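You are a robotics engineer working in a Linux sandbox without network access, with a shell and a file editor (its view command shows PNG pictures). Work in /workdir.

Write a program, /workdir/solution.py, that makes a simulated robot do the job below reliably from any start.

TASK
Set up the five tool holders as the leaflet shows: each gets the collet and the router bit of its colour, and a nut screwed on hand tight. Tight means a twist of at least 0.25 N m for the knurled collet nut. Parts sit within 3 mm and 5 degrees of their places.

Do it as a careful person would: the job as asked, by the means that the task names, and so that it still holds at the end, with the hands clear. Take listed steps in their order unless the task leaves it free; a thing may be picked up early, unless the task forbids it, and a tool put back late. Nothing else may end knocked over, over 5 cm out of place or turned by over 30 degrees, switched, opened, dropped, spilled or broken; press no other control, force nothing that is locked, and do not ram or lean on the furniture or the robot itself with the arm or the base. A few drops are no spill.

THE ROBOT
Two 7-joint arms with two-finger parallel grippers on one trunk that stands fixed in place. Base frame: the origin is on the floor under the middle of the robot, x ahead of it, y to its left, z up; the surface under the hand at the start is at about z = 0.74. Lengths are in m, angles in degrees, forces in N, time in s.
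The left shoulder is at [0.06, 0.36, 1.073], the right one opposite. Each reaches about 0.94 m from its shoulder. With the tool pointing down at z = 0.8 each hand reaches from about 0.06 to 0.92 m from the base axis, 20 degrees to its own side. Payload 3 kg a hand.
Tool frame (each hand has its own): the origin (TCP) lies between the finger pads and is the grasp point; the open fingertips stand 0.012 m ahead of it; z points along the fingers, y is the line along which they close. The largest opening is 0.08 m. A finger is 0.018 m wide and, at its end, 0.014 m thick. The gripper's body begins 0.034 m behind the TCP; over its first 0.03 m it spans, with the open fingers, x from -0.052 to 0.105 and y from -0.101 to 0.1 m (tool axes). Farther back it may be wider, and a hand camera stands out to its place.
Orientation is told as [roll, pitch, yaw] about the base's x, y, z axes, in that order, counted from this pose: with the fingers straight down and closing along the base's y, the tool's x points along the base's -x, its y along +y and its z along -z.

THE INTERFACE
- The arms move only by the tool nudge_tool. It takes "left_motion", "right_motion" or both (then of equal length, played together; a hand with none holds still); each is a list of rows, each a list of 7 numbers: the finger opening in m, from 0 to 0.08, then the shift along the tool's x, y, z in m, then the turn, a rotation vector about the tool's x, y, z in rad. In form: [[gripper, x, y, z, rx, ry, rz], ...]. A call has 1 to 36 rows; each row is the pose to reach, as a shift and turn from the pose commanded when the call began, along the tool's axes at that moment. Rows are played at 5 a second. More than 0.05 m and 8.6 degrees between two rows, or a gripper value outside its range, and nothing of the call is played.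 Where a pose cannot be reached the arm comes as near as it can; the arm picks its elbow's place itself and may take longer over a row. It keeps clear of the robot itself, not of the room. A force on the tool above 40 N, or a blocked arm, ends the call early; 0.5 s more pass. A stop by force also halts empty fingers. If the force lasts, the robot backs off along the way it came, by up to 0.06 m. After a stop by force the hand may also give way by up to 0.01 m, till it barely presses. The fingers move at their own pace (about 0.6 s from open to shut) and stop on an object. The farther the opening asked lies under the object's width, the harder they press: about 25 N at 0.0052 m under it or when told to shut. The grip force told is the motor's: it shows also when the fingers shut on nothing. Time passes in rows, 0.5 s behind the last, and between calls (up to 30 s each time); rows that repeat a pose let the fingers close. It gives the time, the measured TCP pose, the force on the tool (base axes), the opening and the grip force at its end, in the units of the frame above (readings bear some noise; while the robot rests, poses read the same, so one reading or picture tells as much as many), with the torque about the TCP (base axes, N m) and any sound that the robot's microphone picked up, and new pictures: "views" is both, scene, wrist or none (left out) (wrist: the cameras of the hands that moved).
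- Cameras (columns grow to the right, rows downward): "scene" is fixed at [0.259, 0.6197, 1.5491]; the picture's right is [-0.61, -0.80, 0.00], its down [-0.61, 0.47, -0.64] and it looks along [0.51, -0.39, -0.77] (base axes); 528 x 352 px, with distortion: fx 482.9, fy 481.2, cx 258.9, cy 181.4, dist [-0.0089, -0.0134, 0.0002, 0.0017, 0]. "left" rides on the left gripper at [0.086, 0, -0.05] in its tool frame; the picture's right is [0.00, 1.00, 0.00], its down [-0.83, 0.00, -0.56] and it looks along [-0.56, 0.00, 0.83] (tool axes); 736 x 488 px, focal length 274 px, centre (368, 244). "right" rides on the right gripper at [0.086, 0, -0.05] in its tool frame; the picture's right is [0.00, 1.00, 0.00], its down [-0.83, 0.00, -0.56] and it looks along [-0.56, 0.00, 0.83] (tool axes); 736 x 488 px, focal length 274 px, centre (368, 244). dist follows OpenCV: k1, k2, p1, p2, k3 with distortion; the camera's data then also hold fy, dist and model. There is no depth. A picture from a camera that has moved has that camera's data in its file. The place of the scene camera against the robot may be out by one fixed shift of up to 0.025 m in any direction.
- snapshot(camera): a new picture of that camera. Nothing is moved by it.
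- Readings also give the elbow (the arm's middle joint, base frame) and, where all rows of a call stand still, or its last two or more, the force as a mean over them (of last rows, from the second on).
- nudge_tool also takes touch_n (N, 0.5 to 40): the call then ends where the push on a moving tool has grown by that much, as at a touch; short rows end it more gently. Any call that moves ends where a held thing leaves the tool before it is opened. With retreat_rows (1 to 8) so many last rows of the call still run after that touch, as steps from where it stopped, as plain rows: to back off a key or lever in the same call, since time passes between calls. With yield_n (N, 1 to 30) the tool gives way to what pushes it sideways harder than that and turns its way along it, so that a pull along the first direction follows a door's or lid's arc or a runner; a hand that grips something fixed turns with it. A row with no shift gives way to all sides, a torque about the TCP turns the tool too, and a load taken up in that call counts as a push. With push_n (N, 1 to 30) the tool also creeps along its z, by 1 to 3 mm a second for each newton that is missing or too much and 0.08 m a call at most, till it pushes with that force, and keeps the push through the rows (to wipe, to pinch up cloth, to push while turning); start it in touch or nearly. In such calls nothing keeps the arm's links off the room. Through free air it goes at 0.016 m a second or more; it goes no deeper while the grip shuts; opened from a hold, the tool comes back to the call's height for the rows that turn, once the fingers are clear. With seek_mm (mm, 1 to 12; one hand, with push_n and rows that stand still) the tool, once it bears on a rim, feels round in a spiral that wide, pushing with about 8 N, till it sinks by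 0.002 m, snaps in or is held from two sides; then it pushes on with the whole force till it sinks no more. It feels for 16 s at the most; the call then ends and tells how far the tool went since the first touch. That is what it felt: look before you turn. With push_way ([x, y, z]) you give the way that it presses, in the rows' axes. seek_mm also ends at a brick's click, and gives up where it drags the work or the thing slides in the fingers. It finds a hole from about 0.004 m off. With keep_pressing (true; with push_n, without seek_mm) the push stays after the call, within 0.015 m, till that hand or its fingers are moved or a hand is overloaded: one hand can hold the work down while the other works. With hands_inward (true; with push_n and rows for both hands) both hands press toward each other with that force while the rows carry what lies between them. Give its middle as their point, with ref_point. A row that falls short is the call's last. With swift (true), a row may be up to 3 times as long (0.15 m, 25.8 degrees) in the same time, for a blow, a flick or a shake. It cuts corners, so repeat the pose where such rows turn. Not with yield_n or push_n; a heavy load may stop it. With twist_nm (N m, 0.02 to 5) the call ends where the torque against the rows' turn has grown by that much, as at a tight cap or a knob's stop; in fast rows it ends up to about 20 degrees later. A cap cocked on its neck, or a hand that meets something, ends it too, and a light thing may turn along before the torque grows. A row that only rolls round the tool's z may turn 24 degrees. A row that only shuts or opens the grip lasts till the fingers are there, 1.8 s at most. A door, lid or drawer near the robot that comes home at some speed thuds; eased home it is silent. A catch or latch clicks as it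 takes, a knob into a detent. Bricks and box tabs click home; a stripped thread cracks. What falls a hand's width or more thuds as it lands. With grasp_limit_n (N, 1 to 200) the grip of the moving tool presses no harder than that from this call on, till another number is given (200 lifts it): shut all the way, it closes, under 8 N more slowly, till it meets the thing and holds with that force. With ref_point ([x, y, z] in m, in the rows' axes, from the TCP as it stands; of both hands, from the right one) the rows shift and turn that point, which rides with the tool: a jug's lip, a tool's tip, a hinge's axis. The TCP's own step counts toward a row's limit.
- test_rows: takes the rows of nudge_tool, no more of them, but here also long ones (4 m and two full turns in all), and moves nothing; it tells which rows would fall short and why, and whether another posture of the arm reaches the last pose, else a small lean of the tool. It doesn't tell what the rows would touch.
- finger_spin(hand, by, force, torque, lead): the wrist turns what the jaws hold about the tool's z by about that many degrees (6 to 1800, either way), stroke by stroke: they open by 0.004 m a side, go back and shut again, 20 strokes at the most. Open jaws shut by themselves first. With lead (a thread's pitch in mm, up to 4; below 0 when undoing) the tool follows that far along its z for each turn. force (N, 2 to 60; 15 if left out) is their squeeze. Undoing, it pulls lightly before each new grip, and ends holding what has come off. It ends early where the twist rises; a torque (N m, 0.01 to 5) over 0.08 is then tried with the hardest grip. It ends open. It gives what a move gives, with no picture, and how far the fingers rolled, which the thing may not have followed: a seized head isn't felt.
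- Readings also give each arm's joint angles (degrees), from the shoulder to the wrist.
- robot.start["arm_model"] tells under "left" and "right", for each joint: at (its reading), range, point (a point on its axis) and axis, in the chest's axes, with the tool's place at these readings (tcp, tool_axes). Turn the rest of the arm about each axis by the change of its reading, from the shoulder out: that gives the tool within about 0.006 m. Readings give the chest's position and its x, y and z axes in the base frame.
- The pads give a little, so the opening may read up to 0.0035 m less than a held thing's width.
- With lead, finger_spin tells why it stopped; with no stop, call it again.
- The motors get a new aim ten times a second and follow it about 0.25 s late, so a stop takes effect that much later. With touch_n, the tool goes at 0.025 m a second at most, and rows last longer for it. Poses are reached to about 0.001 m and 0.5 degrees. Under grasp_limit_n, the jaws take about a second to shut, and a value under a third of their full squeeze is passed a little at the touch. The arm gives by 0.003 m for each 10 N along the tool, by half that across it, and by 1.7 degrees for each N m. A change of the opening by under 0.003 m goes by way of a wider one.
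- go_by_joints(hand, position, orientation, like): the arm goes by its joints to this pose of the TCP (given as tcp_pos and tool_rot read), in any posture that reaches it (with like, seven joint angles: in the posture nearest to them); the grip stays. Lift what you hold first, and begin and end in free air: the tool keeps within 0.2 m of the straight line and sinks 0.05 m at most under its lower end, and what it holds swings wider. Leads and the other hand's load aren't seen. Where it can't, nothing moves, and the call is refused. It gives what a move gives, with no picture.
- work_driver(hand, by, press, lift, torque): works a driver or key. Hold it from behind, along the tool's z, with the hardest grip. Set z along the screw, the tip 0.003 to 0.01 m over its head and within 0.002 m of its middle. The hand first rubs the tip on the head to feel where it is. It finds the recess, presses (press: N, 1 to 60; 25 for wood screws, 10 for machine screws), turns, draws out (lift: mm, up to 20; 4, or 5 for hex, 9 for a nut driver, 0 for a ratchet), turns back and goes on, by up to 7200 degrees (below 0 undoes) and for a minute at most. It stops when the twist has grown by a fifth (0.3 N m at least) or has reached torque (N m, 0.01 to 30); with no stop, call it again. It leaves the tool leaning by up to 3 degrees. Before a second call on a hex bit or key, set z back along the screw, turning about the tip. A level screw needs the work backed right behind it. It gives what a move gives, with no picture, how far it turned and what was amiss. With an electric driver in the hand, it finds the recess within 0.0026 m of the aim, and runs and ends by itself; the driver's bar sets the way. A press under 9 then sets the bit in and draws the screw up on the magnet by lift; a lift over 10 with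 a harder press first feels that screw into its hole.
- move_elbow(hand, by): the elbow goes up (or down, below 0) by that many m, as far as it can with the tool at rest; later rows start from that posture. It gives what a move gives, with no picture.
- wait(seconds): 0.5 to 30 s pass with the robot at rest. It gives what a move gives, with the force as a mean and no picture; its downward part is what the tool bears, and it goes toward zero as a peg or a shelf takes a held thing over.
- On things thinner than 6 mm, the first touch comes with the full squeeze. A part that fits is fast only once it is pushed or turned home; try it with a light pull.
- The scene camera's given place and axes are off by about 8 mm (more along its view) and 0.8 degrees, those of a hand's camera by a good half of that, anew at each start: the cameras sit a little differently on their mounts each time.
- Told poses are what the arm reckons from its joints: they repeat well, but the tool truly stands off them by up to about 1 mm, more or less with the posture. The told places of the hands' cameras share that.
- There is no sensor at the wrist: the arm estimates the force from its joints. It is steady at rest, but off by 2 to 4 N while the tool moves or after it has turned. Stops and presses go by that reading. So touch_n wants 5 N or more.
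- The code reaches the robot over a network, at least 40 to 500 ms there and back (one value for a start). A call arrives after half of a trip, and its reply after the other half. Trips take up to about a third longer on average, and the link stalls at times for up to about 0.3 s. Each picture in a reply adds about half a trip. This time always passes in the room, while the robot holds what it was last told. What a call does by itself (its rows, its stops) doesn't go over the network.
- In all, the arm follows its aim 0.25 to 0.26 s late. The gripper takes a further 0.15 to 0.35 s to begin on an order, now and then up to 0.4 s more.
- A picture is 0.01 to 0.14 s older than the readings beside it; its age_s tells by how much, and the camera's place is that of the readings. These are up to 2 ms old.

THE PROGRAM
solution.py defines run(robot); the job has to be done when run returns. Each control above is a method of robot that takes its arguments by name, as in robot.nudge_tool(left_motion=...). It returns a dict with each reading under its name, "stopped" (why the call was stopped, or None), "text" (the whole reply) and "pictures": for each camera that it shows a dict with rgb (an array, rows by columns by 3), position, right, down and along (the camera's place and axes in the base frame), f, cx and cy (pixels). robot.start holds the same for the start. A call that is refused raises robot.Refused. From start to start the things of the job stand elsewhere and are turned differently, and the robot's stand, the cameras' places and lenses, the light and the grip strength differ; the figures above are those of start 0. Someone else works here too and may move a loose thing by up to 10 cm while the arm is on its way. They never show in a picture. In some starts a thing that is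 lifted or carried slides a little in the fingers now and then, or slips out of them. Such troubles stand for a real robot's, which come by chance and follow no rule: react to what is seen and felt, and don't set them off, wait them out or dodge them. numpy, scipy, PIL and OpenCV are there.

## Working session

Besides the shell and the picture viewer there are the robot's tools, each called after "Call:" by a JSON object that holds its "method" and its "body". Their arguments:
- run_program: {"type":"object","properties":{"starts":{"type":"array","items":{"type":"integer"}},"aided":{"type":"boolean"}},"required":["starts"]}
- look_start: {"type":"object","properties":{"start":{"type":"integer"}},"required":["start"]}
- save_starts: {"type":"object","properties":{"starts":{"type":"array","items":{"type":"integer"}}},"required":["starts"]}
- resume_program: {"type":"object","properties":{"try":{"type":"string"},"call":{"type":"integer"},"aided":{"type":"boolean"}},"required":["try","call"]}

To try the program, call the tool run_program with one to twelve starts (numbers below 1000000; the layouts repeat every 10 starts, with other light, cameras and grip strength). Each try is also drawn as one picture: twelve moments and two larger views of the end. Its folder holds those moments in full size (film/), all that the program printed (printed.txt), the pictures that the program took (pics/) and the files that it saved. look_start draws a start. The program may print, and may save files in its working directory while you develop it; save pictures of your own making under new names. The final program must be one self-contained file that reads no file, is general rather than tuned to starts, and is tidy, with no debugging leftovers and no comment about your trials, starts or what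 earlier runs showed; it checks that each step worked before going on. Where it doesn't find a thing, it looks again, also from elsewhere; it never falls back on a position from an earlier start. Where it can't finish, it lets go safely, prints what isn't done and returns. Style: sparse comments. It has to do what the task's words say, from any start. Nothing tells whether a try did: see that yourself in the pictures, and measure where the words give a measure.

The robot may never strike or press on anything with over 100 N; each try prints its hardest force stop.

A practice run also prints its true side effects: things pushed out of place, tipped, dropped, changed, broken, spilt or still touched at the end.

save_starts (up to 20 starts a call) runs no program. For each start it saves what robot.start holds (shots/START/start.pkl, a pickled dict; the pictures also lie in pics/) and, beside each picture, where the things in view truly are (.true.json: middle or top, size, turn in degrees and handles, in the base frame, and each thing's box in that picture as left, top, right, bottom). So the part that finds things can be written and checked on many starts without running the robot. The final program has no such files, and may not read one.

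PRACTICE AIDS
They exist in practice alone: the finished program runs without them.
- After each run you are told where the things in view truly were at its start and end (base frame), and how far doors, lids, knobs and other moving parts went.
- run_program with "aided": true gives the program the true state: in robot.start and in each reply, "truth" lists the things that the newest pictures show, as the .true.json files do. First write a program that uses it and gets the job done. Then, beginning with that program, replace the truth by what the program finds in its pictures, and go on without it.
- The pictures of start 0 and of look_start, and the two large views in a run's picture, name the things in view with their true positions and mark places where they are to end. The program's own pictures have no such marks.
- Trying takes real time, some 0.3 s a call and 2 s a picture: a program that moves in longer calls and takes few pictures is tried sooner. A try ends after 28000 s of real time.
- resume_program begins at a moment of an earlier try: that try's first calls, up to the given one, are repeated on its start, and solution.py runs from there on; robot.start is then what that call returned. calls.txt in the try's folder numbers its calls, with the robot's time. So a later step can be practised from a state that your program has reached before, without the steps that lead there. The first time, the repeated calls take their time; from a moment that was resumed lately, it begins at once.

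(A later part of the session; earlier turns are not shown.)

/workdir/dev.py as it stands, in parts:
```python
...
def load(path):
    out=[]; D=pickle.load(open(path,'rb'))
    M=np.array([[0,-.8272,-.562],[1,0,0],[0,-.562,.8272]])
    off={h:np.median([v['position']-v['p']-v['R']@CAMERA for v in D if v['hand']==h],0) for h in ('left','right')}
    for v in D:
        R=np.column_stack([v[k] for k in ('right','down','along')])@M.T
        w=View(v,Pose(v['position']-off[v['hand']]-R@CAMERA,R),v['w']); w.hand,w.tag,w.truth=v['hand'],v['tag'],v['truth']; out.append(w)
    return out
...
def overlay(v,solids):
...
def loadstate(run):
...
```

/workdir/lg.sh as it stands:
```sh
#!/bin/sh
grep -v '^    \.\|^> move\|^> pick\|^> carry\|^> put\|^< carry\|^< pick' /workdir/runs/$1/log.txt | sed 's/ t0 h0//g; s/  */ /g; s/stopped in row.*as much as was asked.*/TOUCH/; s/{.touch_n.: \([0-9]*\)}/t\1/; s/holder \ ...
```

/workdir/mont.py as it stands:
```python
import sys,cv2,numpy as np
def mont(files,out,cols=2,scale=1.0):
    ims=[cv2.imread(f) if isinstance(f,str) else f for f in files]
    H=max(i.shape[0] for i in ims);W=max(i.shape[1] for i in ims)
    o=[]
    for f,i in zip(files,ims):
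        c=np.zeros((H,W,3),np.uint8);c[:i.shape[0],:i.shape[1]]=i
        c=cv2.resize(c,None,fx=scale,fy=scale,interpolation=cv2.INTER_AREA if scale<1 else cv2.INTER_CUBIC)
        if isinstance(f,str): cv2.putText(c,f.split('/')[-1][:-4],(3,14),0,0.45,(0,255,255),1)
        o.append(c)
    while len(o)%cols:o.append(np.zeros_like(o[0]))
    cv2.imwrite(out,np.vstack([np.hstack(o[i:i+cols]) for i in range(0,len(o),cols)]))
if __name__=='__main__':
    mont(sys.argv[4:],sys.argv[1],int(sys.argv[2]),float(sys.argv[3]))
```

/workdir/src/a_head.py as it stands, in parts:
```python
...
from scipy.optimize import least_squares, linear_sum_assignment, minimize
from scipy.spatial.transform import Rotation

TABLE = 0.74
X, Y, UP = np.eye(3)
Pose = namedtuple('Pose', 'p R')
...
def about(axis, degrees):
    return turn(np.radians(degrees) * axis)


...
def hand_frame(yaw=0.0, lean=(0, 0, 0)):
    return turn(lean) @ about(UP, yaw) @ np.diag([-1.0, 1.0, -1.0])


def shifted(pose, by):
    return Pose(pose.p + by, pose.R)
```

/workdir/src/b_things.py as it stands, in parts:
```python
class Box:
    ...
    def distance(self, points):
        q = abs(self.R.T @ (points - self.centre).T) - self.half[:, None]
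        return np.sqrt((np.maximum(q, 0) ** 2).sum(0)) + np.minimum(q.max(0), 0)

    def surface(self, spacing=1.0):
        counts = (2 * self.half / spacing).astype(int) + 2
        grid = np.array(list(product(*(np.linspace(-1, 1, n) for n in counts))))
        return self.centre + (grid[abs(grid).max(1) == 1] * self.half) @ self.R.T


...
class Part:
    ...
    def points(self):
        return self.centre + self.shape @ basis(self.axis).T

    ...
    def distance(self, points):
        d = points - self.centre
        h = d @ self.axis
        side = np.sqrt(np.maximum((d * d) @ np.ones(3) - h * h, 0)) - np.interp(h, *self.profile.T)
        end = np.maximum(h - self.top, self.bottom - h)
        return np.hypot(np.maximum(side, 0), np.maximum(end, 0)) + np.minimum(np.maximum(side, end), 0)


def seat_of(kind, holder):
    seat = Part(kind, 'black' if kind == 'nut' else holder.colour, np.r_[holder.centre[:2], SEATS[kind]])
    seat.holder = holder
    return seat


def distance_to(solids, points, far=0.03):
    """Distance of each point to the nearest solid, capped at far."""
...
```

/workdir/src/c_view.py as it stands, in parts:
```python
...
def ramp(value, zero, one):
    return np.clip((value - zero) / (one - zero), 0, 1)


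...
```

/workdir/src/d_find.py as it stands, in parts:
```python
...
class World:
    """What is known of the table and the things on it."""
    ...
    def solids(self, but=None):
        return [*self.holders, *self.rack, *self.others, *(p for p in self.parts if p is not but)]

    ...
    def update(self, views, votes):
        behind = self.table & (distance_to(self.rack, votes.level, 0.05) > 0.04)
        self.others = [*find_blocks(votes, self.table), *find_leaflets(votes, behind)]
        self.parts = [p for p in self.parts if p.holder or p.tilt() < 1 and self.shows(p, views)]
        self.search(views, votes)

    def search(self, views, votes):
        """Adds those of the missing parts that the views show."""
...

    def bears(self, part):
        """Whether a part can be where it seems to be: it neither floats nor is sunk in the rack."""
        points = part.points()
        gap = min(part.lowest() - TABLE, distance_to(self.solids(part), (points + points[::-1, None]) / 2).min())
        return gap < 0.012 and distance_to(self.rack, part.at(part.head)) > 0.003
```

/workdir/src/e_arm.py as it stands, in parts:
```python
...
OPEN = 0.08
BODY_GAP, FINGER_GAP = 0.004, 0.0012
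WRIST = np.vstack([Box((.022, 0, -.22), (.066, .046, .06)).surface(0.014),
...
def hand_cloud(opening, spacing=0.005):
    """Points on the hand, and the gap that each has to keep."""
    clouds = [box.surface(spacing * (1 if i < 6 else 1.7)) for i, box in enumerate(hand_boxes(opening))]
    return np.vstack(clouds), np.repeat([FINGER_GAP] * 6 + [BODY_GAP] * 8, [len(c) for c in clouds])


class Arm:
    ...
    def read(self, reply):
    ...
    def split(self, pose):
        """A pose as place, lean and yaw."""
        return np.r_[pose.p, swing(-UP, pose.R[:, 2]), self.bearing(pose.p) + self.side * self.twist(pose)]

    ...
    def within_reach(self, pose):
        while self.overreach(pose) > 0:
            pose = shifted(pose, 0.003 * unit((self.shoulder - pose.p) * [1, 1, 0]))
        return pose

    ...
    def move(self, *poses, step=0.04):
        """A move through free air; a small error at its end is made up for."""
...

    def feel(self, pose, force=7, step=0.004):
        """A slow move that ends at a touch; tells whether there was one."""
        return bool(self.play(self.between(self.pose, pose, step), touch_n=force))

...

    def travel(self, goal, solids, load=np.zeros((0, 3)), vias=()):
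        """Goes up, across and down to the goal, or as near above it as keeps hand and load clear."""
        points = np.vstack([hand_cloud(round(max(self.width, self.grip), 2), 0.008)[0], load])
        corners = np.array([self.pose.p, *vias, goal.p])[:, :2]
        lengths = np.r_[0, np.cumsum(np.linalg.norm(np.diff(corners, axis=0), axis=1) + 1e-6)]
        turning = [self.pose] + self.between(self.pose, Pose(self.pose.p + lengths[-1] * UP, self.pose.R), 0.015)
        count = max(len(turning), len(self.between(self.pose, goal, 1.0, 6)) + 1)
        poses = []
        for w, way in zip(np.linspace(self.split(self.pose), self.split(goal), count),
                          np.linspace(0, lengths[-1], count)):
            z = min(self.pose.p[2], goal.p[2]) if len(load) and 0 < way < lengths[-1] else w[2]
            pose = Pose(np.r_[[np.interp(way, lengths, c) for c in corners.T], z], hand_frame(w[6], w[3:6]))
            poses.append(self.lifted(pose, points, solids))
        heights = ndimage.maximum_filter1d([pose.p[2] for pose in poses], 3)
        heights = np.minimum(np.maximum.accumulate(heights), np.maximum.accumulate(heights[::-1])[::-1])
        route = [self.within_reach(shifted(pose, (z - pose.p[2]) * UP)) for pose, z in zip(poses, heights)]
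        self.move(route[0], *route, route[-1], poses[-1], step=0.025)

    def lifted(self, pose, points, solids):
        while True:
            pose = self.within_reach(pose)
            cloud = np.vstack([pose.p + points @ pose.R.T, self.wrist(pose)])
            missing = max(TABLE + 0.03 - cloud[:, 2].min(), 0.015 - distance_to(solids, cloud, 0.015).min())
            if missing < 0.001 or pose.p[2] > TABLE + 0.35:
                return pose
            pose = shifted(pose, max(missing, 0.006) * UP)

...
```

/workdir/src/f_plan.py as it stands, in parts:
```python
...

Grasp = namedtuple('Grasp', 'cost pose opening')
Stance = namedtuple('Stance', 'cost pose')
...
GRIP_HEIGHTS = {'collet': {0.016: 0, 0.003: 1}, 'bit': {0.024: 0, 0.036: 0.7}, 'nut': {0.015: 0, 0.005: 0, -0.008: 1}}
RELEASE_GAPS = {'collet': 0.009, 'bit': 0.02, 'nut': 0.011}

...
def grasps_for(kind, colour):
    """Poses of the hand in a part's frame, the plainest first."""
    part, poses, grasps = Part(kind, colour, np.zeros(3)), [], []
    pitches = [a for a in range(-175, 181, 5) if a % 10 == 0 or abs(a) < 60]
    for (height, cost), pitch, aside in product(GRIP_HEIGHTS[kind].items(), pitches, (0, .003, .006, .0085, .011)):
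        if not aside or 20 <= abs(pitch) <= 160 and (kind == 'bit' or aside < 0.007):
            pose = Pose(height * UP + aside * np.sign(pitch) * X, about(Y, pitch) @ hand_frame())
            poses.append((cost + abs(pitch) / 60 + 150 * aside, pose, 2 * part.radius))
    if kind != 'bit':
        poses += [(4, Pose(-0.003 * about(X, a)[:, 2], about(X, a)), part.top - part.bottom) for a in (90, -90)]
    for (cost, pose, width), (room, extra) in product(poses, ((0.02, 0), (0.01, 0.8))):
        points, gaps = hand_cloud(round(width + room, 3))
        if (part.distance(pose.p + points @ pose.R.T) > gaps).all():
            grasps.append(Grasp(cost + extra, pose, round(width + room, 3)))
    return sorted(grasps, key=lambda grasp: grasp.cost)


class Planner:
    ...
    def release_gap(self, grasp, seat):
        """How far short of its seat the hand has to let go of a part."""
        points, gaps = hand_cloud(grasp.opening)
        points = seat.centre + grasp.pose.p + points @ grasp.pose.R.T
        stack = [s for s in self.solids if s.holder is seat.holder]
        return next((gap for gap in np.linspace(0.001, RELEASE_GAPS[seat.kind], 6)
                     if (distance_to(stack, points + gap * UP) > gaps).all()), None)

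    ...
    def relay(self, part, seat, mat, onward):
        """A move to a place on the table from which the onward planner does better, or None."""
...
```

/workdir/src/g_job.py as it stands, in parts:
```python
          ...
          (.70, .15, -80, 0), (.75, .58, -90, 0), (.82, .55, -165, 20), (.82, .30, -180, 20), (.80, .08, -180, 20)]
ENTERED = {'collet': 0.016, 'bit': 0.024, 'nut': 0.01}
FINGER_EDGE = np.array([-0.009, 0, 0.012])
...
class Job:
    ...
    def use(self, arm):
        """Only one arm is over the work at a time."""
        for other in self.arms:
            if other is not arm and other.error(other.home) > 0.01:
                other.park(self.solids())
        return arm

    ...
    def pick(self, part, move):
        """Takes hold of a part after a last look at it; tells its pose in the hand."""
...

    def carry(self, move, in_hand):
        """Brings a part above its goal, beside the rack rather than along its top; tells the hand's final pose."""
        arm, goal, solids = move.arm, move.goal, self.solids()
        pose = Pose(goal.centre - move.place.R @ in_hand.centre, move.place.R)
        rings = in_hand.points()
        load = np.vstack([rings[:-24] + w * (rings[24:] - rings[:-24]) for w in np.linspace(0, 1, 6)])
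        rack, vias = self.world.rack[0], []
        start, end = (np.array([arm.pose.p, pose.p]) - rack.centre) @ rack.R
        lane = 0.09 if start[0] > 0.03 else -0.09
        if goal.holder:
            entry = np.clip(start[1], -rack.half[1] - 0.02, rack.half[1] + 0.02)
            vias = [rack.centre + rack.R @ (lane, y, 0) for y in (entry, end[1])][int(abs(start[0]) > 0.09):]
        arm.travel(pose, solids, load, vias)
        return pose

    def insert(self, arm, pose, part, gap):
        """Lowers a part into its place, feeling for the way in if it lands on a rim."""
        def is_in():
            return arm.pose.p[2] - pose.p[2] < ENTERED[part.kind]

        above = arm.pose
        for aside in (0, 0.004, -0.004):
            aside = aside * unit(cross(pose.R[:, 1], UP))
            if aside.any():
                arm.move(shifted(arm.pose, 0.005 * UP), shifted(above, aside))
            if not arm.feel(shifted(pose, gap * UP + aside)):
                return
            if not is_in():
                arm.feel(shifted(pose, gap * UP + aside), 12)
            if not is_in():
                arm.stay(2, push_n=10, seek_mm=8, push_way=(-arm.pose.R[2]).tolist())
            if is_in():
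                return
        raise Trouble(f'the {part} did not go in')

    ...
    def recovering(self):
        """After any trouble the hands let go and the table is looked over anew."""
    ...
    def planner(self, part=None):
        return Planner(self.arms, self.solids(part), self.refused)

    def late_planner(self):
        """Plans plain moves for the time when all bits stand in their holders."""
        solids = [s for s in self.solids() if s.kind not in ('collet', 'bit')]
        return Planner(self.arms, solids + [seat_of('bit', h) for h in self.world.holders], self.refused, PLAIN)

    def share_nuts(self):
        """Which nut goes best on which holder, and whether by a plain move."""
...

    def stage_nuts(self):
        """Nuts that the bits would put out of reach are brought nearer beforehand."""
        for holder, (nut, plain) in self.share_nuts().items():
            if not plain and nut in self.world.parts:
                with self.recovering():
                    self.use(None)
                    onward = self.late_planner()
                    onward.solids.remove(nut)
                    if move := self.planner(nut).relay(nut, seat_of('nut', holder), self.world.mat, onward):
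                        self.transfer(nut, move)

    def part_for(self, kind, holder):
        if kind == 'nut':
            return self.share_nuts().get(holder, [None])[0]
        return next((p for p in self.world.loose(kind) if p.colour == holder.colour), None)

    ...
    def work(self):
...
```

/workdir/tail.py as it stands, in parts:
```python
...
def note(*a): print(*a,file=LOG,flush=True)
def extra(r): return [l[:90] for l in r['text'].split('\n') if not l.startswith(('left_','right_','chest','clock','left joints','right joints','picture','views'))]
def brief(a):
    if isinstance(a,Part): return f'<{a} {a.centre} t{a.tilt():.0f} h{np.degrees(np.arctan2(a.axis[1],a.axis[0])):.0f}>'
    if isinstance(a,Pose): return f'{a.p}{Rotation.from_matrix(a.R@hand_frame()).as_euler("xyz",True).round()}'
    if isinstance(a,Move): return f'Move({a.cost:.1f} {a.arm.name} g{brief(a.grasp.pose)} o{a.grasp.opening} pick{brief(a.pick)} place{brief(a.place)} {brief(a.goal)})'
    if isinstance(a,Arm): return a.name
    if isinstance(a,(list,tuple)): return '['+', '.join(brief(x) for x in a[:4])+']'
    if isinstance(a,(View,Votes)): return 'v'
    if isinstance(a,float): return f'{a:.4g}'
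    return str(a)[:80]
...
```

View /workdir/runs/028_start1/film.png

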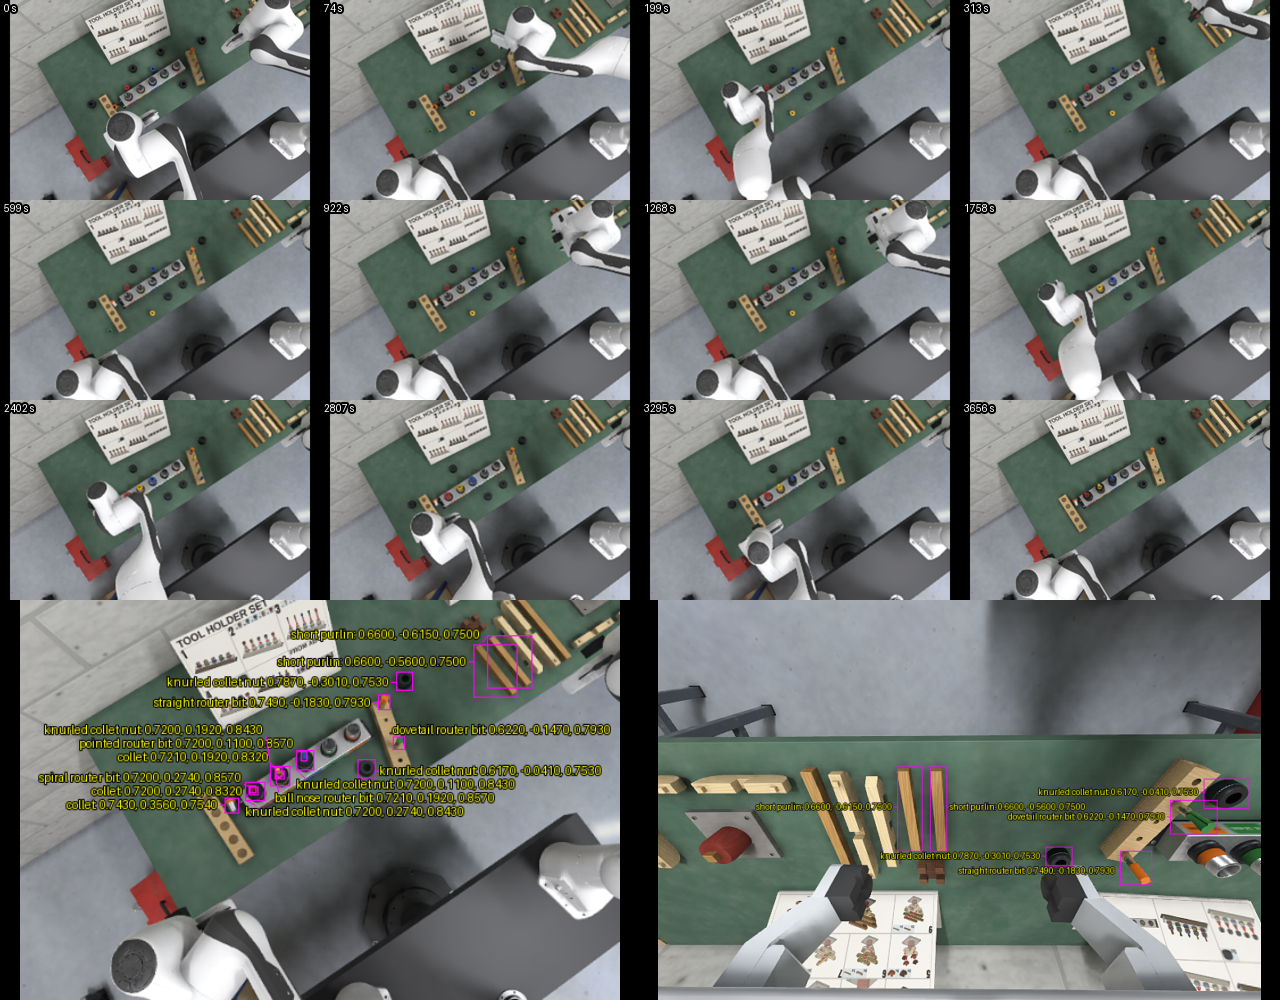

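```bash
cd /workdir; for s in 1 4 3; do echo == $s; grep -m1 -B4 -A1 "stops so far: 1" runs/028_start$s/log.txt | sed 's/  */ /g' | cut -c1-260;  grep -m1 -B2 "stops so far: 2" runs/028_start$s/log.txt | sed 's/  */ /g' | cut -c1-260; done; echo == 9; ./lg.sh 028_start9 250 | awk '/fit collet <yellow/{n++} n>=2' | head -24
```

```text
== 1
 1329 l {'touch_n': 20} [0.7091, 0.1106, 0.8436] [-0.1, -45.0, -9.1] w 0.0486 F [2.2, -5.2, -0.9] T [-0.16, 0.01, 0.41]
 . 1330 l [0.7091, 0.1106, 0.8436] [-0.1, -45.0, -9.0] w 0.0597 F [-0.4, 0.9, -1.7] q [ 55 50 -42 114 -32 -23 62]
 . 1331 l [0.708, 0.1075, 0.8449] [0.2, -44.9, 13.3] w 0.0597 F [-1.6, 0.4, -0.4] q [ 68 53 -49 114 -17 -4 73]
 . 1332 l [0.7088, 0.1072, 0.8437] [-0.4, -45.3, 14.7] w 0.0597 F [-2.2, 0.1, -1.3] q [ 68 53 -50 114 -17 -4 74]
 1333 l [0.709, 0.1061, 0.8436] [-0.2, -45.3, 14.6] w 0.0495 F [-2.4, 0.8, -1.3] q [ 68 53 -50 114 -16 -3 74] STOPPED stops so far: 1, the hardest at 40 N stopped in row 1 (left hand): the force on the tool passed its limit at 40 N (the readings
 1334 l {'touch_n': 20} [0.7071, 0.1078, 0.8436] [-0.2, -45.1, 6.2] w 0.0489 F [-2.7, 0.3, 0.8] T [0.2, -0.03, 0.11] stops so far: 1, the hardest at 40 N
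 . 1337 l [0.7087, 0.1113, 0.8438] [-0.1, -45.2, -10.7] w 0.0597 F [0.6, 0.8, 0.0] q [ 54 50 -42 114 -32 -24 61] stops so far: 1, the hardest at 40 N
 . 1338 l [0.7087, 0.1073, 0.8437] [-0.2, -45.1, 14.8] w 0.0597 F [-1.6, 0.6, -1.2] q [ 68 53 -50 114 -15 -4 73] stops so far: 1, the hardest at 40 N
 1339 l [0.7087, 0.1059, 0.844] [0.0, -45.2, 14.7] w 0.0492 F [-0.9, -0.3, 0.3] q [ 68 53 -50 114 -15 -3 73] STOPPED stops so far: 2, the hardest at 40 N stopped in row 1 (left hand): the force on the tool passed its limit at 40 N (the readings
== 4
 . 151 l [0.7866, 0.4733, 0.8595] [-0.2, -9.7, 14.2] w 0.0301 F [2.0, 0.6, -2.8] q [-18 43 10 90 -12 38 13]
 . 152 l [0.7207, 0.4734, 0.8912] [0.2, -10.3, 10.0] w 0.0301 F [2.1, 1.6, -4.0] q [-21 30 12 108 -11 33 8]
 . 153 l [0.7202, 0.4732, 0.8892] [0.0, -9.7, 10.1] w 0.0301 F [1.1, 1.5, -1.6] q [-22 30 12 108 -11 33 8]
< carry [0.7203 0.4734 0.8476][ 0. -10. 10.] 8s
 154 l {'touch_n': 7} [0.7197, 0.4741, 0.854] [0.1, -9.8, 10.0] w 0.0301 F [-0.5, -1.2, 0.0] T [0.04, 0.0, 0.06] STOPPED stops so far: 1, the hardest at 40 N stopped in row 11 (left hand): the force on the tool passed its limit at 40 N (the reading
 . 155 l [0.7196, 0.4741, 0.8539] [0.1, -9.8, 10.1] w 0.0511 F [-0.4, -1.4, 0.0] q [-21 34 11 108 -12 30 8] stops so far: 1, the hardest at 40 N
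== 3
> put [call 247 clock 559.5 real 391]
> carry [call 247 clock 559.5 real 391]
 . 248 l [0.7701, 0.3245, 0.8899] [0.1, 0.1, -5.5] w 0.0298 F [0.1, 0.0, -0.4] q [-5 41 10 87 -8 54 2]
< carry [0.7694 0.3246 0.8475][ 0. 0. -5.] 4s
 249 l {'touch_n': 7} [0.7694, 0.3246, 0.8523] [0.1, 0.1, -5.0] w 0.0298 F [-0.2, -1.0, -0.5] T [0.14, 0.03, 0.0] STOPPED stops so far: 1, the hardest at 40 N stopped in row 11 (left hand): the force on the tool passed its limit at 40 N (the reading
 . 250 l [0.7694, 0.3246, 0.8523] [0.1, 0.1, -5.0] w 0.0508 F [0.1, -1.7, -0.2] q [-5 44 9 87 -9 50 3] stops so far: 1, the hardest at 40 N
== 9
> fit collet <yellow holder> [call 206 clock 496.8 real 357]
> examine <yellow collet [0.8802 0.2258 0.7544] t82 h-30> [call 206 clock 496.8 real 357]
> relay [call 218 clock 543.8 real 379]
 test l left hand would fall short: row 4, 5 (row 4: joint 5 at its end (1 is at the shoulder); short by 0.016 m and 3.0 degrees; no clear posture reaches the last pose from here; it does with the tool turned by [-5.0, 0.0, -14.0] degrees about the b
 test l left hand would fall short: row 4, 5 (row 4: joint 2, 5 at its end (1 is at the shoulder); short by 0.006 m and 2.0 degrees; no clear posture reaches the last pose from here; it does with the tool turned by [-5.0, 0.0, -14.0] degrees about th
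 test l left hand would fall short: row 5 (row 5: joint 5, 7 at its end (1 is at the shoulder); short by 0.032 m and 1.0 degrees; another posture of the arm reaches the last pose)
< move Move(3.9 left g[-0.003 0. 0.003][ 0. -60. 0.] o0.051 pick[0.6076 0.27 0.7578][-0. 22. -0.] place[0.7169 0.2917 0.836 ][ -0. -60. -5.] <yellow collet [0.7198 0.2914 0.832 ]>) 3s
< move Move(3.0 left g[0. 0. 0.016][180. -70. 180.] o0.051 pick[0.8939 0.2182 0.7566][ -0. -28. -30.] place[0.6208 0.27 0.7586][ -0. -28. 0.] <yellow collet [0.605 0.27 0.7544] t82 h0>) 0s
< relay Move(3.0 left g[0. 0. 0.016][180. -70. 180.] o0.051 pick[0.8939 0.2182 0.7566][ -0. -28. -30.] place[0.6208 0.27 0.7586][ -0. -28. 0.] <yellow collet [0.605 0.27 0.7544] t82 h0>) 4s
 shows True <yellow collet [0.88 0.2259 0.7544] t82 h-30> moved [-0.1 -0.1 0. ] q 0.68 err [ 0. -1.1 0.4] t82 y-111.0 view 57
 233 l t7 [0.8936, 0.2181, 0.7566] [0.1, -28.2, -29.7] w 0.0508 F [0.2, 2.3, 1.4] T [-0.11, 0.13, 0.01]
 237 l t7 [0.6211, 0.2699, 0.7566] [-0.1, -27.9, 0.3] w 0.0297 F [-3.0, 0.2, 3.4] T [-0.03, 0.01, 0.16]
 shows False <yellow collet [0.605 0.27 0.7544] t82 h0> moved [0. 0. 0.] q 0.68 err [0. 1. 0.4] t82 y-80.0 view 58
> examine <yellow collet [0.605 0.27 0.7544] t82 h0> [call 241 clock 582.7 real 402]
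> fit collet <yellow holder> [call 249 clock 605.7 real 415]
> examine <yellow collet [0.6054 0.2682 0.7544] t82 h-1> [call 249 clock 605.7 real 415]
< move Move(3.9 left g[-0.003 0. 0.003][ 0. -60. 0.] o0.051 pick[0.6078 0.2681 0.7578][ 0. 22. -1.] place[0.7169 0.2917 0.836 ][ -0. -60. -5.] <yellow collet [0.7198 0.2914 0.832 ]>) 4s
 shows True <yellow collet [0.6053 0.2682 0.7544] t82 h-1> moved [0.1 0.1 0. ] q 0.91 err [ 0.3 -0.8 0.4] t82 y-80.0 view 67
 269 l t7 [0.6078, 0.267, 0.7584] [-0.2, 21.7, -1.3] w 0.0507 F [0.9, 1.4, 0.2] T [-0.19, 0.21, 0.21]
 272 l t7 [0.7165, 0.2924, 0.8539] [0.3, -60.1, -5.2] w 0.03 F [-0.4, 0.8, 0.0] T [-0.04, 0.01, 0.21] STOPPED TOUCH
 273 l t12 [0.7163, 0.2923, 0.8538] [-0.1, -60.5, -4.7] w 0.03 F [0.2, -0.5, 0.5] T [0.01, 0.0, -0.04] STOPPED TOUCH
 274 l {'push_n': 10, 'seek_mm': 8} [0.7166, 0.2882, 0.8537] [-0.5, -59.7, -5.9] w 0.0297 F [6.7, -4.5, 5.1] T [0.02, -0.33, -0.26] the left tool went since the first touch: [0.0005, -0.0038, 0.0]
 277 l t7 [0.7202, 0.2917, 0.8538] [0.2, -60.0, -5.1] w 0.0297 F [2.8, 0.2, -0.2] T [0.14, -0.1, -0.05] STOPPED TOUCH
 278 l t12 [0.72, 0.2918, 0.8538] [0.2, -60.0, -5.1] w 0.0297 F [-0.6, 0.6, -1.0] T [0.06, 0.05, 0.01] STOPPED TOUCH
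```

```bash
cd /workdir; cat > tlog.py <<'E'
import sys,re
for run in sys.argv[1:]:
    mode=None; out=''
    for l in open(f'runs/{run}/log.txt'):
        if l.startswith('> run_down'): mode='r'; n=0; out+='\n'+re.search(r'\[(.*?)\]',l).group(1)[:15]
        elif l.startswith('> tighten'): mode='t'; out+=f' rolls {n}'; was=0
        elif l.startswith('< tighten'): mode=None; out+=' '+l.split()[2]
        elif l.startswith('!'): out+=l.strip()[:60] if mode else ''
        elif mode=='r' and 'push_n' in l: n+=1; out+='S'*('STOPPED' in l)
        elif mode=='t' and (m:=re.search(r' w (\S+)',l)):
            w=float(m.group(1))*1e3
            if w<55:
                out+=(' ' if was else '\n     ')+f'{w:.1f}'
                if t:=re.search(r'F \[(.*?)\] T \[(.*?)\]',l): out+=f'({float(t.group(2).split(",")[2])-.012*float(t.group(1).split(",")[1]):.2f})'+'S'*('STOPPED' in l)+'R'*('reach' in l)
                y=float(re.search(r'\] \[(.*?)\]',l).group(1).split(',')[2]); out+=f'@{y:.0f}'
            was=w<55
    print('==',run,out)
E
python tlog.py 028_start9 028_start4 028_start3
```

```text
== 028_start9 
0.7197 0.0454 0S rolls 16
     48.1@14 48.1(0.79)@7 48.4(1.23)@-0 48.8(0.37)@-9
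     49.0@14 48.1(0.42)@7 48.4(0.88)@-0 49.0(0.56)@-8
     49.0@14 48.1(0.23)@7 48.3(0.76)@-0 49.0(0.73)@-8 True
0.7198 0.1274 0 rolls 17
     49.0@8 48.1(0.53)@3 48.1(0.31)@-3 48.1(0.56)@-8
     49.3@8 49.3(0.69)@3 48.3(0.26)@-3 48.1(0.46)@-8
     49.2@8 49.2(0.54)@3 48.4(0.46)@-3 48.1(0.32)@-8 True
0.7198 0.2094 0 rolls 17
     48.4@10 48.1(0.63)@4 48.1(0.62)@-3 48.1(0.90)@-9
     49.3@9 49.2(0.53)@4 48.1(0.13)@-4 48.1(0.05)@-10
     49.3@8 49.0(0.18)@2 48.1(0.37)@-5 48.1(0.24)@-11
     49.2@9 49.2(0.40)@4 48.1(0.46)@-3 48.1(0.72)@-10 True
0.7198 0.2914 0S rolls 17
     48.1@8 48.1(0.62)@3 48.4(0.76)@-3 49.0(0.97)@-10
     48.9@7 48.1(0.38)@2 48.4(0.93)@-4 48.9(0.44)@-11
     49.0@8 48.1(0.26)@3 48.1(0.54)@-3 48.8(0.82)@-10 True
0.7199 0.3734 0S rolls 15
     49.0@10 48.3(0.32)@2 48.1(0.59)@-5 48.1(0.52)@-14
     48.6@10 48.8(0.72)@3 47.5(0.59)@-6 47.9(0.14)@-15
     48.1@11 48.8(1.32)@4 48.9(0.67)@-4 47.5(0.66)@-13 True
== 028_start4 
0.7194 0.1453 0S rolls 16
     48.8@14 48.1(0.36)@7 48.2(0.44)@-0 49.0(0.52)@-9
     49.4@14 48.2(0.17)@7 48.1(0.46)@-1 49.0(0.38)@-9
     49.4@14 48.4(0.15)@7 48.1(0.35)@-1 49.0(0.60)@-9 True
0.7194 0.2273 0 rolls 17
     49.0@8 48.2(0.20)@3 48.1(0.32)@-3 48.1(0.32)@-8
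     49.4@8 49.2(0.24)@3 48.2(0.16)@-3 48.1(0.60)@-9
     49.4@8 49.3(0.18)@3 48.2(0.42)@-3 48.1(0.35)@-8 True
0.7196 0.3913 0S rolls 15
     48.2@8 48.1(0.64)@3 48.1(0.43)@-4 48.6(0.85)@-10
     49.3@8 48.2(0.25)@2 48.2(0.34)@-4 48.7(0.63)@-10
     49.3@8 48.5(0.24)@3 48.1(0.28)@-4 48.6(0.63)@-10 True
0.7196 0.4733 0S rolls 15
     48.8@11 49.0(0.70)@3 48.0(0.34)@-6 47.5(0.65)@-13
     48.2@11 48.8(0.66)@3 48.4(0.49)@-6 47.5(0.62)@-14
     48.1@11 49.0(0.65)@3 48.6(0.15)@-5 47.5(0.75)@-13 True
== 028_start3 
0.7695 0.0786 0S rolls 16
     48.1@8 48.3(0.84)@4 48.6(0.39)@-2 48.6(0.49)@-8
     48.1@8 48.1(0.24)@4 48.6(0.68)@-2 49.0(0.47)@-8
     48.1@8 48.1(0.70)@4 48.6(0.79)@-1 49.0(0.38)@-7 True
0.7695 0.1606 0S rolls 15
     48.6@10 48.8(0.46)@4 48.3(0.13)@-4 47.4(0.71)@-9
     48.1@10 48.6(0.62)@4 48.3(0.12)@-3 47.4(0.40)@-10
     48.1@9 48.8(0.37)@4 48.6(0.40)@-3 47.6(0.47)@-10 True
0.7695 0.2426 0S rolls 15
     48.3@8 48.3(0.34)@3 48.8(0.43)@-4 48.5(0.15)@-11
     48.1@9 48.1(0.09)@3 48.6(0.86)@-3 49.1(0.52)@-10
     48.5@9 48.1(0.62)@3 48.6(0.71)@-3 49.0(0.15)@-10 True
0.7695 0.3246 0S rolls 16
     49.3@11 48.5(0.16)@3 48.1(0.37)@-5 48.5(0.47)@-13
     49.1@11 49.1(0.19)@3 48.1(0.26)@-6 48.5(0.39)@-13
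     49.0@11 48.3(0.29)@3 47.4(0.59)@-5 47.9(-0.03)@-14 True
```

```bash
cd /workdir; ls runs/028_start1/*.pkl | head -30 | xargs -n1 basename | tr '\n' ' '; cat >> dev.py <<'E'
def loadworld(path):
    d=pickle.load(open(path,'rb')); w=World.__new__(World)
    def mk(x):
        c={'Part':Part}.get(x.pop('cls','Box'),Box); o=c.__new__(c); vars(o).update(x); return o
    for k,v in d['world'].items(): setattr(w,k,[mk(x) for x in v] if k in('holders','rack','others','parts') else mk(v) if k=='mat' else v)
    for p in w.parts: p.holder=next((h for h in w.holders if h.colour==p.holder),None)
    for h in w.holders: h.holder=h
    return w
def topview(W,S=700,paths=()):
    im=np.full((int(.75*S),int(1.3*S),3),255,np.uint8)
    P=lambda p:np.int32(np.c_[(.85-p[:,1])*S,(1.15-p[:,0])*S])
    cv2.fillConvexPoly(im,cv2.convexHull(P(W.mat.surface())),(200,230,200))
    C=dict(red=(0,0,220),yellow=(0,200,220),blue=(220,60,0),green=(0,160,0),orange=(0,130,255),black=(40,40,40))
    for s in W.rack[::-1]+W.others+W.holders+W.parts:
        pts=s.surface() if isinstance(s,Box) else s.points()
        cv2.fillConvexPoly(im,cv2.convexHull(P(pts)),(150,150,150) if isinstance(s,Box) else C[s.colour])
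    for p in paths: cv2.polylines(im,[P(np.array(p))],False,(255,0,255),1)
    return im
E
cat > t25.py <<'E'
from dev import *
V,W=loadstate('028_start1')
print([ (b.centre.round(3),b.half.round(3)) for b in W.others], W.mat.centre,W.mat.half)
v=[v for v in V if 152<v.call<=164]
W=loadworld('runs/028_start1/state216.pkl')
ims=[overlay(x,W.solids())[150:750,380:1080] for x in v[:2]]
cv2.imwrite('v/a.png',np.hstack(ims))
E
OPENBLAS_NUM_THREADS=1 python t25.py
```

```text
state.pkl state1043.pkl state1094.pkl state1146.pkl state1162.pkl state1231.pkl state1247.pkl state1266.pkl state1346.pkl state1426.pkl state152.pkl state216.pkl state278.pkl state341.pkl state406.pkl state459.pkl state511.pkl state566.pkl state635.pkl state650.pkl state667.pkl state684.pkl state71.pkl state746.pkl state814.pkl state878.pkl state943.pkl state994.pkl [(array([ 0.664, -0.158,  0.74 ]), array([0.025, 0.108, 0.038])), (array([ 0.661, -0.56 ,  0.74 ]), array([0.01 , 0.095, 0.022])), (array([ 0.662, -0.615,  0.74 ]), array([0.011, 0.095, 0.022])), (array([ 0.692, -0.671,  0.74 ]), array([0.014, 0.11 , 0.022])), (array([0.702, 0.406, 0.74 ]), array([0.026, 0.12 , 0.022])), (array([ 0.974, -0.657,  0.74 ]), array([0.023, 0.018, 0.014])), (array([ 1.065, -0.636,  0.851]), array([0.06 , 0.056, 0.17 ])), (array([1.092, 0.036, 0.851]), array([0.06 , 0.232, 0.17 ]))] [ 0.778 -0.026  0.74 ] [0.674 0.258 1.   ]
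```

View /workdir/v/a.png

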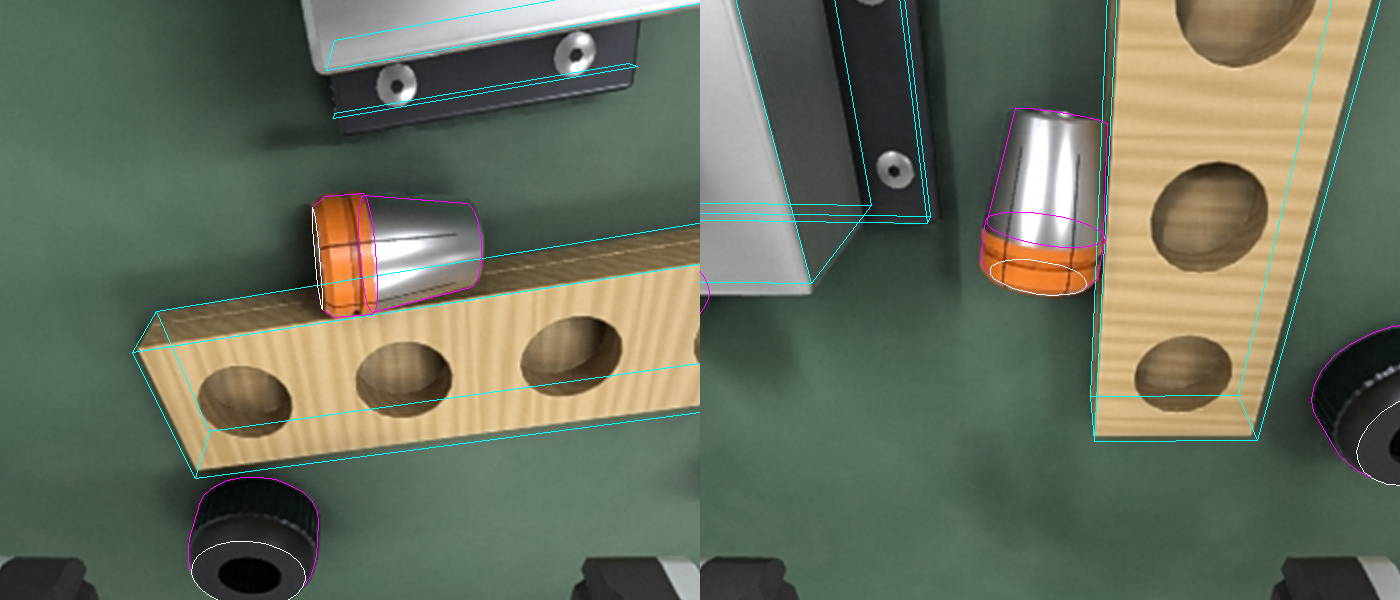

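```bash
cd /workdir; python -c "import mujoco" 2>&1 | tail -1; cat ik.py; cat t23.py | head -40; grep -h "^    test" runs/028_*/log.txt | grep short | sed 's/(1 is at the shoulder)//; s/.*would fall short: //' | cut -c1-250 | head -20
```

```text
from dev import *
M=Fake.start['arm_model']['left']; AT=np.array(M['at']); RG=np.array(M['range']); PT=np.array(M['point']); AX=np.array(M['axis']); CH=np.array(Fake.start['chest position'])
def fk(q):
    R=np.eye(3); t=np.zeros(3); pts=[]
    for a,p,d in zip(AX,PT,q-AT):
        pts.append(R@p+t+CH); r=about(a,d); t=t+R@(p-r@p); R=R@r
    return Pose(R@M['tcp']+t+CH,R@np.array(M['tool_axes']).T),pts
def ik(P,like,w=2e-5):
    def e(q):
        Q,_=fk(q); return np.r_[Q.p-P.p,.3*Rotation.from_matrix(Q.R@P.R.T).as_rotvec(),w*(q-like)]
    r=least_squares(e,np.clip(like,RG[:,0]+1,RG[:,1]-1),bounds=RG.T); return r.x,np.linalg.norm(r.fun[:6])
if __name__=='__main__':
  for yaw,like in ((0,[20,20,-30,125,130,30,-160]),(0,[-20,20,30,125,-130,30,100]),(180,[-30,30,50,125,-130,40,-50])):
    print(yaw,like)
    for y in (0,.1,.2,.3,.36,.47):
        P=Pose(np.array([.712,y,.843]),hand_frame(yaw,-np.radians(62)*Y)); q,e=ik(P,np.array(like,float)); print('  ',y,q.round(),round(e,4),fk(q)[1][3].round(2),fk(q)[1][4].round(2))
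from dev import *
ims=[];Q={}
def go(V,W,tag):
    for i,v in enumerate(V):
        for p in W.parts:
            if p.tilt()>1: continue
            pt=p.at(p.head)
            if not any(t['name'].endswith(p.kind) and np.linalg.norm(t['centre']-p.centre)<.004 for t in v.truth): continue
            if np.linalg.norm(v.origin-pt)<.38 and unit(v.origin-pt)[2]>.7 and best_views([v],pt,1,W.solids(p)):
                f=Fit(p,pt,[v],W.solids(p)); r=f.refine(p,'xy',rounds=40); q=f.quality(r); Q.setdefault(str(p),[]).append(q)
                if q<.55: ims.append((q,str(p),tag,i,np.hstack(show(r,pt,[v],W.solids(p),100))))
for s in STARTS:
    W=pickle.load(open(f'w/w{s}_1.pkl','rb')); go([v for v in loadcal(s) if v.tag in('s1','pre')],W,s)
for k,q in sorted(Q.items()): print(k,len(q),np.percentile(q,[0,5,20,50]).round(2))
ims.sort(key=lambda x:x[0]); print([(round(float(x[0]),2),*x[1:4]) for x in ims[:30]])
if ims: mont([x[-1] for x in ims[:30]],'v/a2.png',5)
row 4, 5 (row 4: joint 5 at its end ; short by 0.017 m and 4.0 degrees; no clear posture reaches the last pose from here; it does with the tool turned by [-5.0, 0.0, -14.0] degrees about the base axes)
row 4, 5 (row 4: joint 2, 5 at its end ; short by 0.007 m and 2.0 degrees; no clear posture reaches the last pose from here; it does with the tool turned by [-5.0, 0.0, -14.0] degrees about the base axes)
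row 5, 6 (row 5: joint 5 at its end ; short by 0.007 m and 1.0 degrees; no clear posture reaches the last pose from here; it does with the tool turned by [-5.0, 1.0, -14.0] degrees about the base axes)
row 5 (row 5: joint 5, 7 at its end ; short by 0.042 m and 1.0 degrees; another posture of the arm reaches the last pose)
row 4, 5 (row 4: joint 5 at its end ; short by 0.016 m and 3.0 degrees; no clear posture reaches the last pose from here; it does with the tool turned by [-5.0, 0.0, -14.0] degrees about the base axes)
row 4, 5 (row 4: joint 2, 5 at its end ; short by 0.006 m and 2.0 degrees; no clear posture reaches the last pose from here; it does with the tool turned by [-5.0, 0.0, -14.0] degrees about the base axes)
row 5 (row 5: joint 5, 7 at its end ; short by 0.032 m and 1.0 degrees; another posture of the arm reaches the last pose)
row 5, 6 (row 5: joint 5 at its end ; short by 0.01 m and 2.0 degrees; no clear posture reaches the last pose from here; it does with the tool turned by [-5.0, 1.0, -14.0] degrees about the base axes)
row 6 (row 6: joint 5, 7 at its end ; short by 0.01 m and 1.0 degrees; another posture of the arm reaches the last pose)
```

```bash
cd /workdir; ./lg.sh 028_start3 150 | sed -n 2,22p | grep -v "^ test\|share"; cat > ed.py <<'E'
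def sub(f,a,b):
    f=f if '.' in f else __import__('glob').glob(f'/workdir/src/{f}_*.py')[0]
    s=open(f).read(); assert s.count(a)==1,(f,a,s.count(a)); open(f,'w').write(s.replace(a,b))
def between(f,a,b,new):
    f=f if '.' in f else __import__('glob').glob(f'/workdir/src/{f}_*.py')[0]
    s=open(f).read(); assert s.count(a)==1,(f,a,s.count(a)); i=s.index(a); j=s.index(b,i+1); open(f,'w').write(s[:i]+new+s[j:])
E
python - <<'E'
from ed import *
between('e','    def travel(self','    def lifted(self','''    def course(self, goal, points, solids, vias=(), turning=(0, 1)):
        """Poses on the way to the goal, each raised as need be; the hand turns over that span of the way."""
        start, end = self.split(self.pose), self.split(goal)
        corners = np.array([self.pose.p, *vias, goal.p])
        lengths = np.r_[0, np.cumsum(np.linalg.norm(np.diff(corners[:, :2], axis=0), axis=1) + 1e-6)]
        shares = np.linspace(0, 1, 101)
        pace = np.maximum(np.diff(shares) * lengths[-1] / 0.015,
                          np.diff(ramp(shares, *turning)) * len(self.between(self.pose, goal, 1.0, 6)))
        poses = []
        for share in np.interp(np.linspace(0, pace.sum(), int(pace.sum()) + 2), np.r_[0, pace.cumsum()], shares):
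            w = start + ramp(share, *turning) * (end - start)
            place = np.array([np.interp(share * lengths[-1], lengths, c) for c in corners.T])
            poses.append(self.lifted(Pose(place, hand_frame(w[6], w[3:6])), points, solids))
        return poses

    def follow(self, course, span, step):
        """Goes along a course, rising ahead of each hump and bridging dips of less than that span."""
        heights = ndimage.maximum_filter1d([pose.p[2] for pose in course], 3)
        heights = ndimage.grey_closing(np.pad(heights, span), span)[span:-span]
        route = [self.within_reach(shifted(pose, (z - pose.p[2]) * UP)) for pose, z in zip(course, heights)]
        self.move(route[0], *route, route[-1], course[-1], step=step)

    def cloud(self):
        return hand_cloud(round(max(self.width, self.grip), 2), 0.008)[0]

    def travel(self, goal, solids):
        """Goes up, across and down to the goal, or as near above it as keeps the hand clear."""
        self.follow(self.course(goal, self.cloud(), solids), 99, 0.025)

    def carry(self, goal, solids, load, vias):
        """The same with a load, but gently and low, since a round part that falls far or fast rolls away."""
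        courses = [self.course(goal, np.vstack([self.cloud(), load]), solids, vias, turning)
                   for turning in ((0, 1), (0, 0.35), (0.3, 0.7), (0.65, 1))]
        self.follow(min(courses, key=lambda course: sum(pose.p[2] - TABLE for pose in course)), 3, 0.015)

''')
sub('e','missing = max(TABLE + 0.03 - cloud[:, 2].min(), 0.015 - distance_to(solids, cloud, 0.015).min())',
 'missing = CLEAR - min(cloud[:, 2].min() - TABLE, distance_to(solids, cloud, CLEAR).min())')
sub('e','BODY_GAP, FINGER_GAP = 0.004, 0.0012','CLEAR, BODY_GAP, FINGER_GAP = 0.015, 0.004, 0.0012')
sub('e','force=7, step=0.004','force=7, step=0.003')
between('g','    def carry(self','    def insert(self','''    def carry(self, move, in_hand):
        """Brings a part above its goal; tells the hand's pose for the part in its place."""
        arm, rings = move.arm, in_hand.points()
        pose = Pose(move.goal.centre - move.place.R @ in_hand.centre, move.place.R)
        load = np.vstack([rings[:-24] + w * (rings[24:] - rings[:-24]) for w in np.linspace(0, 1, 6)])
        arm.carry(pose, self.solids(), load, self.world.way_round(arm.pose.p, pose.p, in_hand.radius + CLEAR))
        return pose

''')
sub('d','''    def bears(self, part):''','''    def way_round(self, start, goal, room):
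        """Corners of a way over the table that goes round things rather than over them, and shuns the edge."""
        points = np.vstack([start, goal, np.mgrid[0.5:0.92:0.012, -0.7:0.9:0.012, :1].reshape(3, -1).T])
        points[:, 2] = TABLE + 0.01
        toll = (1 + 5 * (distance_to(self.solids(), points, 0.05) < room + 0.002)
                + 5 * ramp(self.rack[0].distance(points), 0.05, 0.02) + 5 * ramp(self.mat.distance(points), -0.13, 0))
        i, j = KDTree(points).query_pairs(0.028, output_type='ndarray').T
        costs = np.linalg.norm(points[i] - points[j], axis=1) * (toll[i] + toll[j]) + 1e-6
        onward = dijkstra(csr_matrix((costs, (i, j)), (len(points),) * 2), False, 1, return_predecessors=True)[1]
        way = [0]
        while onward[way[-1]] >= 0:
            way.append(onward[way[-1]])
        return points[way]

    def bears(self, part):''')
sub('a','from scipy.spatial.transform','from scipy.sparse import csr_matrix\nfrom scipy.sparse.csgraph import dijkstra\nfrom scipy.spatial import KDTree\nfrom scipy.spatial.transform')
sub('f',"'cost pose opening')","'cost pose width opening')")
sub('f',"{'collet': 0.009, 'bit'","{'collet': 0.02, 'bit'")
sub('g',"{'collet': 0.016, 'bit'","{'collet': 0.023, 'bit'")
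sub('f',"""        poses += [(4, Pose(-0.003 * about(X, a)[:, 2], about(X, a)), part.top - part.bottom) for a in (90, -90)]
""","""        poses += [(3.5 + 150 * aside, Pose(-aside * about(X, a)[:, 2], about(X, a)), part.top - part.bottom)
                  for a, aside in product((90, -90), (0.003, 0.007))]
""")
sub('f',"Grasp(cost + extra, pose, round(width + room, 3))","Grasp(cost + extra, pose, round(width, 3), round(width + room, 3))")
sub('f',"""        points, gaps = hand_cloud(grasp.opening)
        points = seat.centre""","""        points, gaps = map(np.concatenate, zip(hand_cloud(grasp.width), hand_cloud(grasp.opening)))
        points = seat.centre""")
between('g','    def stage_nuts(self','    def part_for','''    def stage_nuts(self):
        """Nuts that the bits would put out of reach are brought nearer beforehand."""
        for _ in range(8):
            with self.recovering():
                self.use(None)
                for holder, (nut, plain) in self.share_nuts().items():
                    seat, onward = seat_of('nut', holder), self.late_planner(nut)
                    if not plain and (move := self.planner(nut).relay(nut, seat, self.world.mat, onward)):
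                        self.transfer(nut, move)
                        break
                else:
                    return

''')
sub('g','def late_planner(self):','def late_planner(self, part=None):')
sub('g',"[s for s in self.solids() if s.kind not in","[s for s in self.solids(part) if s.kind not in")
sub('tail.py',"    if isinstance(a,Arm)","    if isinstance(a,dict): return str([(k.colour,v[0].centre[:2].round(2).tolist(),bool(v[1])) for k,v in a.items()])\n    if isinstance(a,Arm)")
sub('tail.py',"'picture','views'","'picture','views','stops so far'")
E
cat > sim.py <<'E'
# kinematic stand-in for offline checks
from dev import *
import ik as IK
class Kin(Fake):
    def __init__(s): s.paths=[]; s.carries=[]
def mkjob(W):
    job=Job(Kin()); job.world=W; R=job.arms[0].robot
    for a in job.arms:
        a.pose=a.home
        def play(poses,a=a,**k):
            if a.held_width: R.carries.append(poses)
            a.pose=poses[-1]
        def set_grip(o,a=a): a.grip=o; a.held_width=0; a.width=o or job.w
        a.play=play; a.set_grip=set_grip; a.park=lambda s,a=a:setattr(a,'pose',a.home)
    job.confirm=lambda *a:True; job.examine=lambda p:None; job.survey=lambda:None; job.screw=lambda h:None
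    t=job.transfer
    def transfer(p,m):
        job.w=m.grasp.width; t0=time.time(); b=brief(p); n=len(R.carries); t(p,m); z=np.array([q.p[2] for q in R.carries[n]])-m.pick.p[2]
        if job.verbose: print(b,brief(m),len(z),'rows h',(z[::4]*1e3).astype(int),round(time.time()-t0,1))
    job.transfer=transfer; job.verbose=True
    return job,R
if __name__=='__main__':
    ims=[]
    for s in sys.argv[1:]:
        W=pickle.load(open(f'w/w{s}_1.pkl','rb')); W0=pickle.load(open(f'w/w{s}_1.pkl','rb')); print('==',s)
        for h in W.holders: h.holder=h
        job,R=mkjob(W); job.first_survey=lambda:None; job.work()
        ims.append(topview(W0,520,[[q.p for q in c] for c in R.carries]))
    cv2.imwrite('v/a.png',np.hstack(ims))
E
time OPENBLAS_NUM_THREADS=1 python sim.py 21 23 | cut -c1-210
```

```text
> stage_nuts [call 55 clock 105.0 real 123]
> relay [call 55 clock 105.0 real 157]
< move Move(0.7 right g[0. 0. 0.015][ 0. -5. 0.] o0.07 pick[ 0.665 -0.06 0.768][ 0. -5. 25.] place[ 0.7695 -0.0034 0.874 ][ 0. -5. 25.] <black nut [ 0
< move Move(2.4 left g[0. 0. 0.015][ 0. 15. 0.] o0.07 pick[0.8749 0.1438 0.768 ][ 0. 15. 170.] place[ 0.665 -0.06 0.77 ][ 0. 15. -90.] <black nut [ 0.
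< relay Move(2.4 left g[0. 0. 0.015][ 0. 15. 0.] o0.07 pick[0.8749 0.1438 0.768 ][ 0. 15. 170.] place[ 0.665 -0.06 0.77 ][ 0. 15. -90.] <black nut [ 0
 shows False <black nut [0.8749 0.1438 0.753 ]> moved [0. 0. 0.] q -0.04 err [-1.1 85.8 0. ] t0 y-146.0 view 20
> examine <black nut [0.8749 0.1438 0.753 ]> [call 62 clock 145.6 real 173]
! examine TROUBLE the black nut is not where it was thought to be
! pick TROUBLE the black nut is not where it was thought to be
> let_go [call 72 clock 173.9 real 187]
> survey [call 74 clock 177.8 real 189]
 found <black nut [0.8753 0.0588 0.753 ]> <red bit [ 0.7106 -0.1655 0.7947] t1 h167> missing []
> relay [call 131 clock 284.2 real 250]
< move Move(0.6 left g[0. 0. 0.015][0. 0. 0.] o0.07 pick[0.635 0.165 0.768][ 0. 0. -20.] place[0.7695 0.2426 0.872 ][ 0. 0. -25.] <black nut [0.7695 0
< move Move(1.3 left g[0. 0. 0.015][ 0. 20. 0.] o0.07 pick[0.8863 0.2923 0.768 ][ -0. 20. -170.] place[0.635 0.165 0.77 ][ -0. 20. -20.] <black nut [0
< relay Move(1.3 left g[0. 0. 0.015][ 0. 20. 0.] o0.07 pick[0.8863 0.2923 0.768 ][ -0. 20. -170.] place[0.635 0.165 0.77 ][ -0. 20. -20.] <black nut [
 shows True <black nut [0.8866 0.2922 0.753 ]> moved [ 0.3 -0.2 0. ] q 0.71 err [-0.4 1.2 0. ] t0 y-89.0 view 45
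 140 l t7 [0.8874, 0.293, 0.7687] [0.1, 19.8, -170.3] w 0.07 F [-0.4, -1.8, 0.3] T [0.04, -0.08, 0.19]
Still running in the background as job /tmp/bash_jobs.1000/271325012585 (pid 5475).
```

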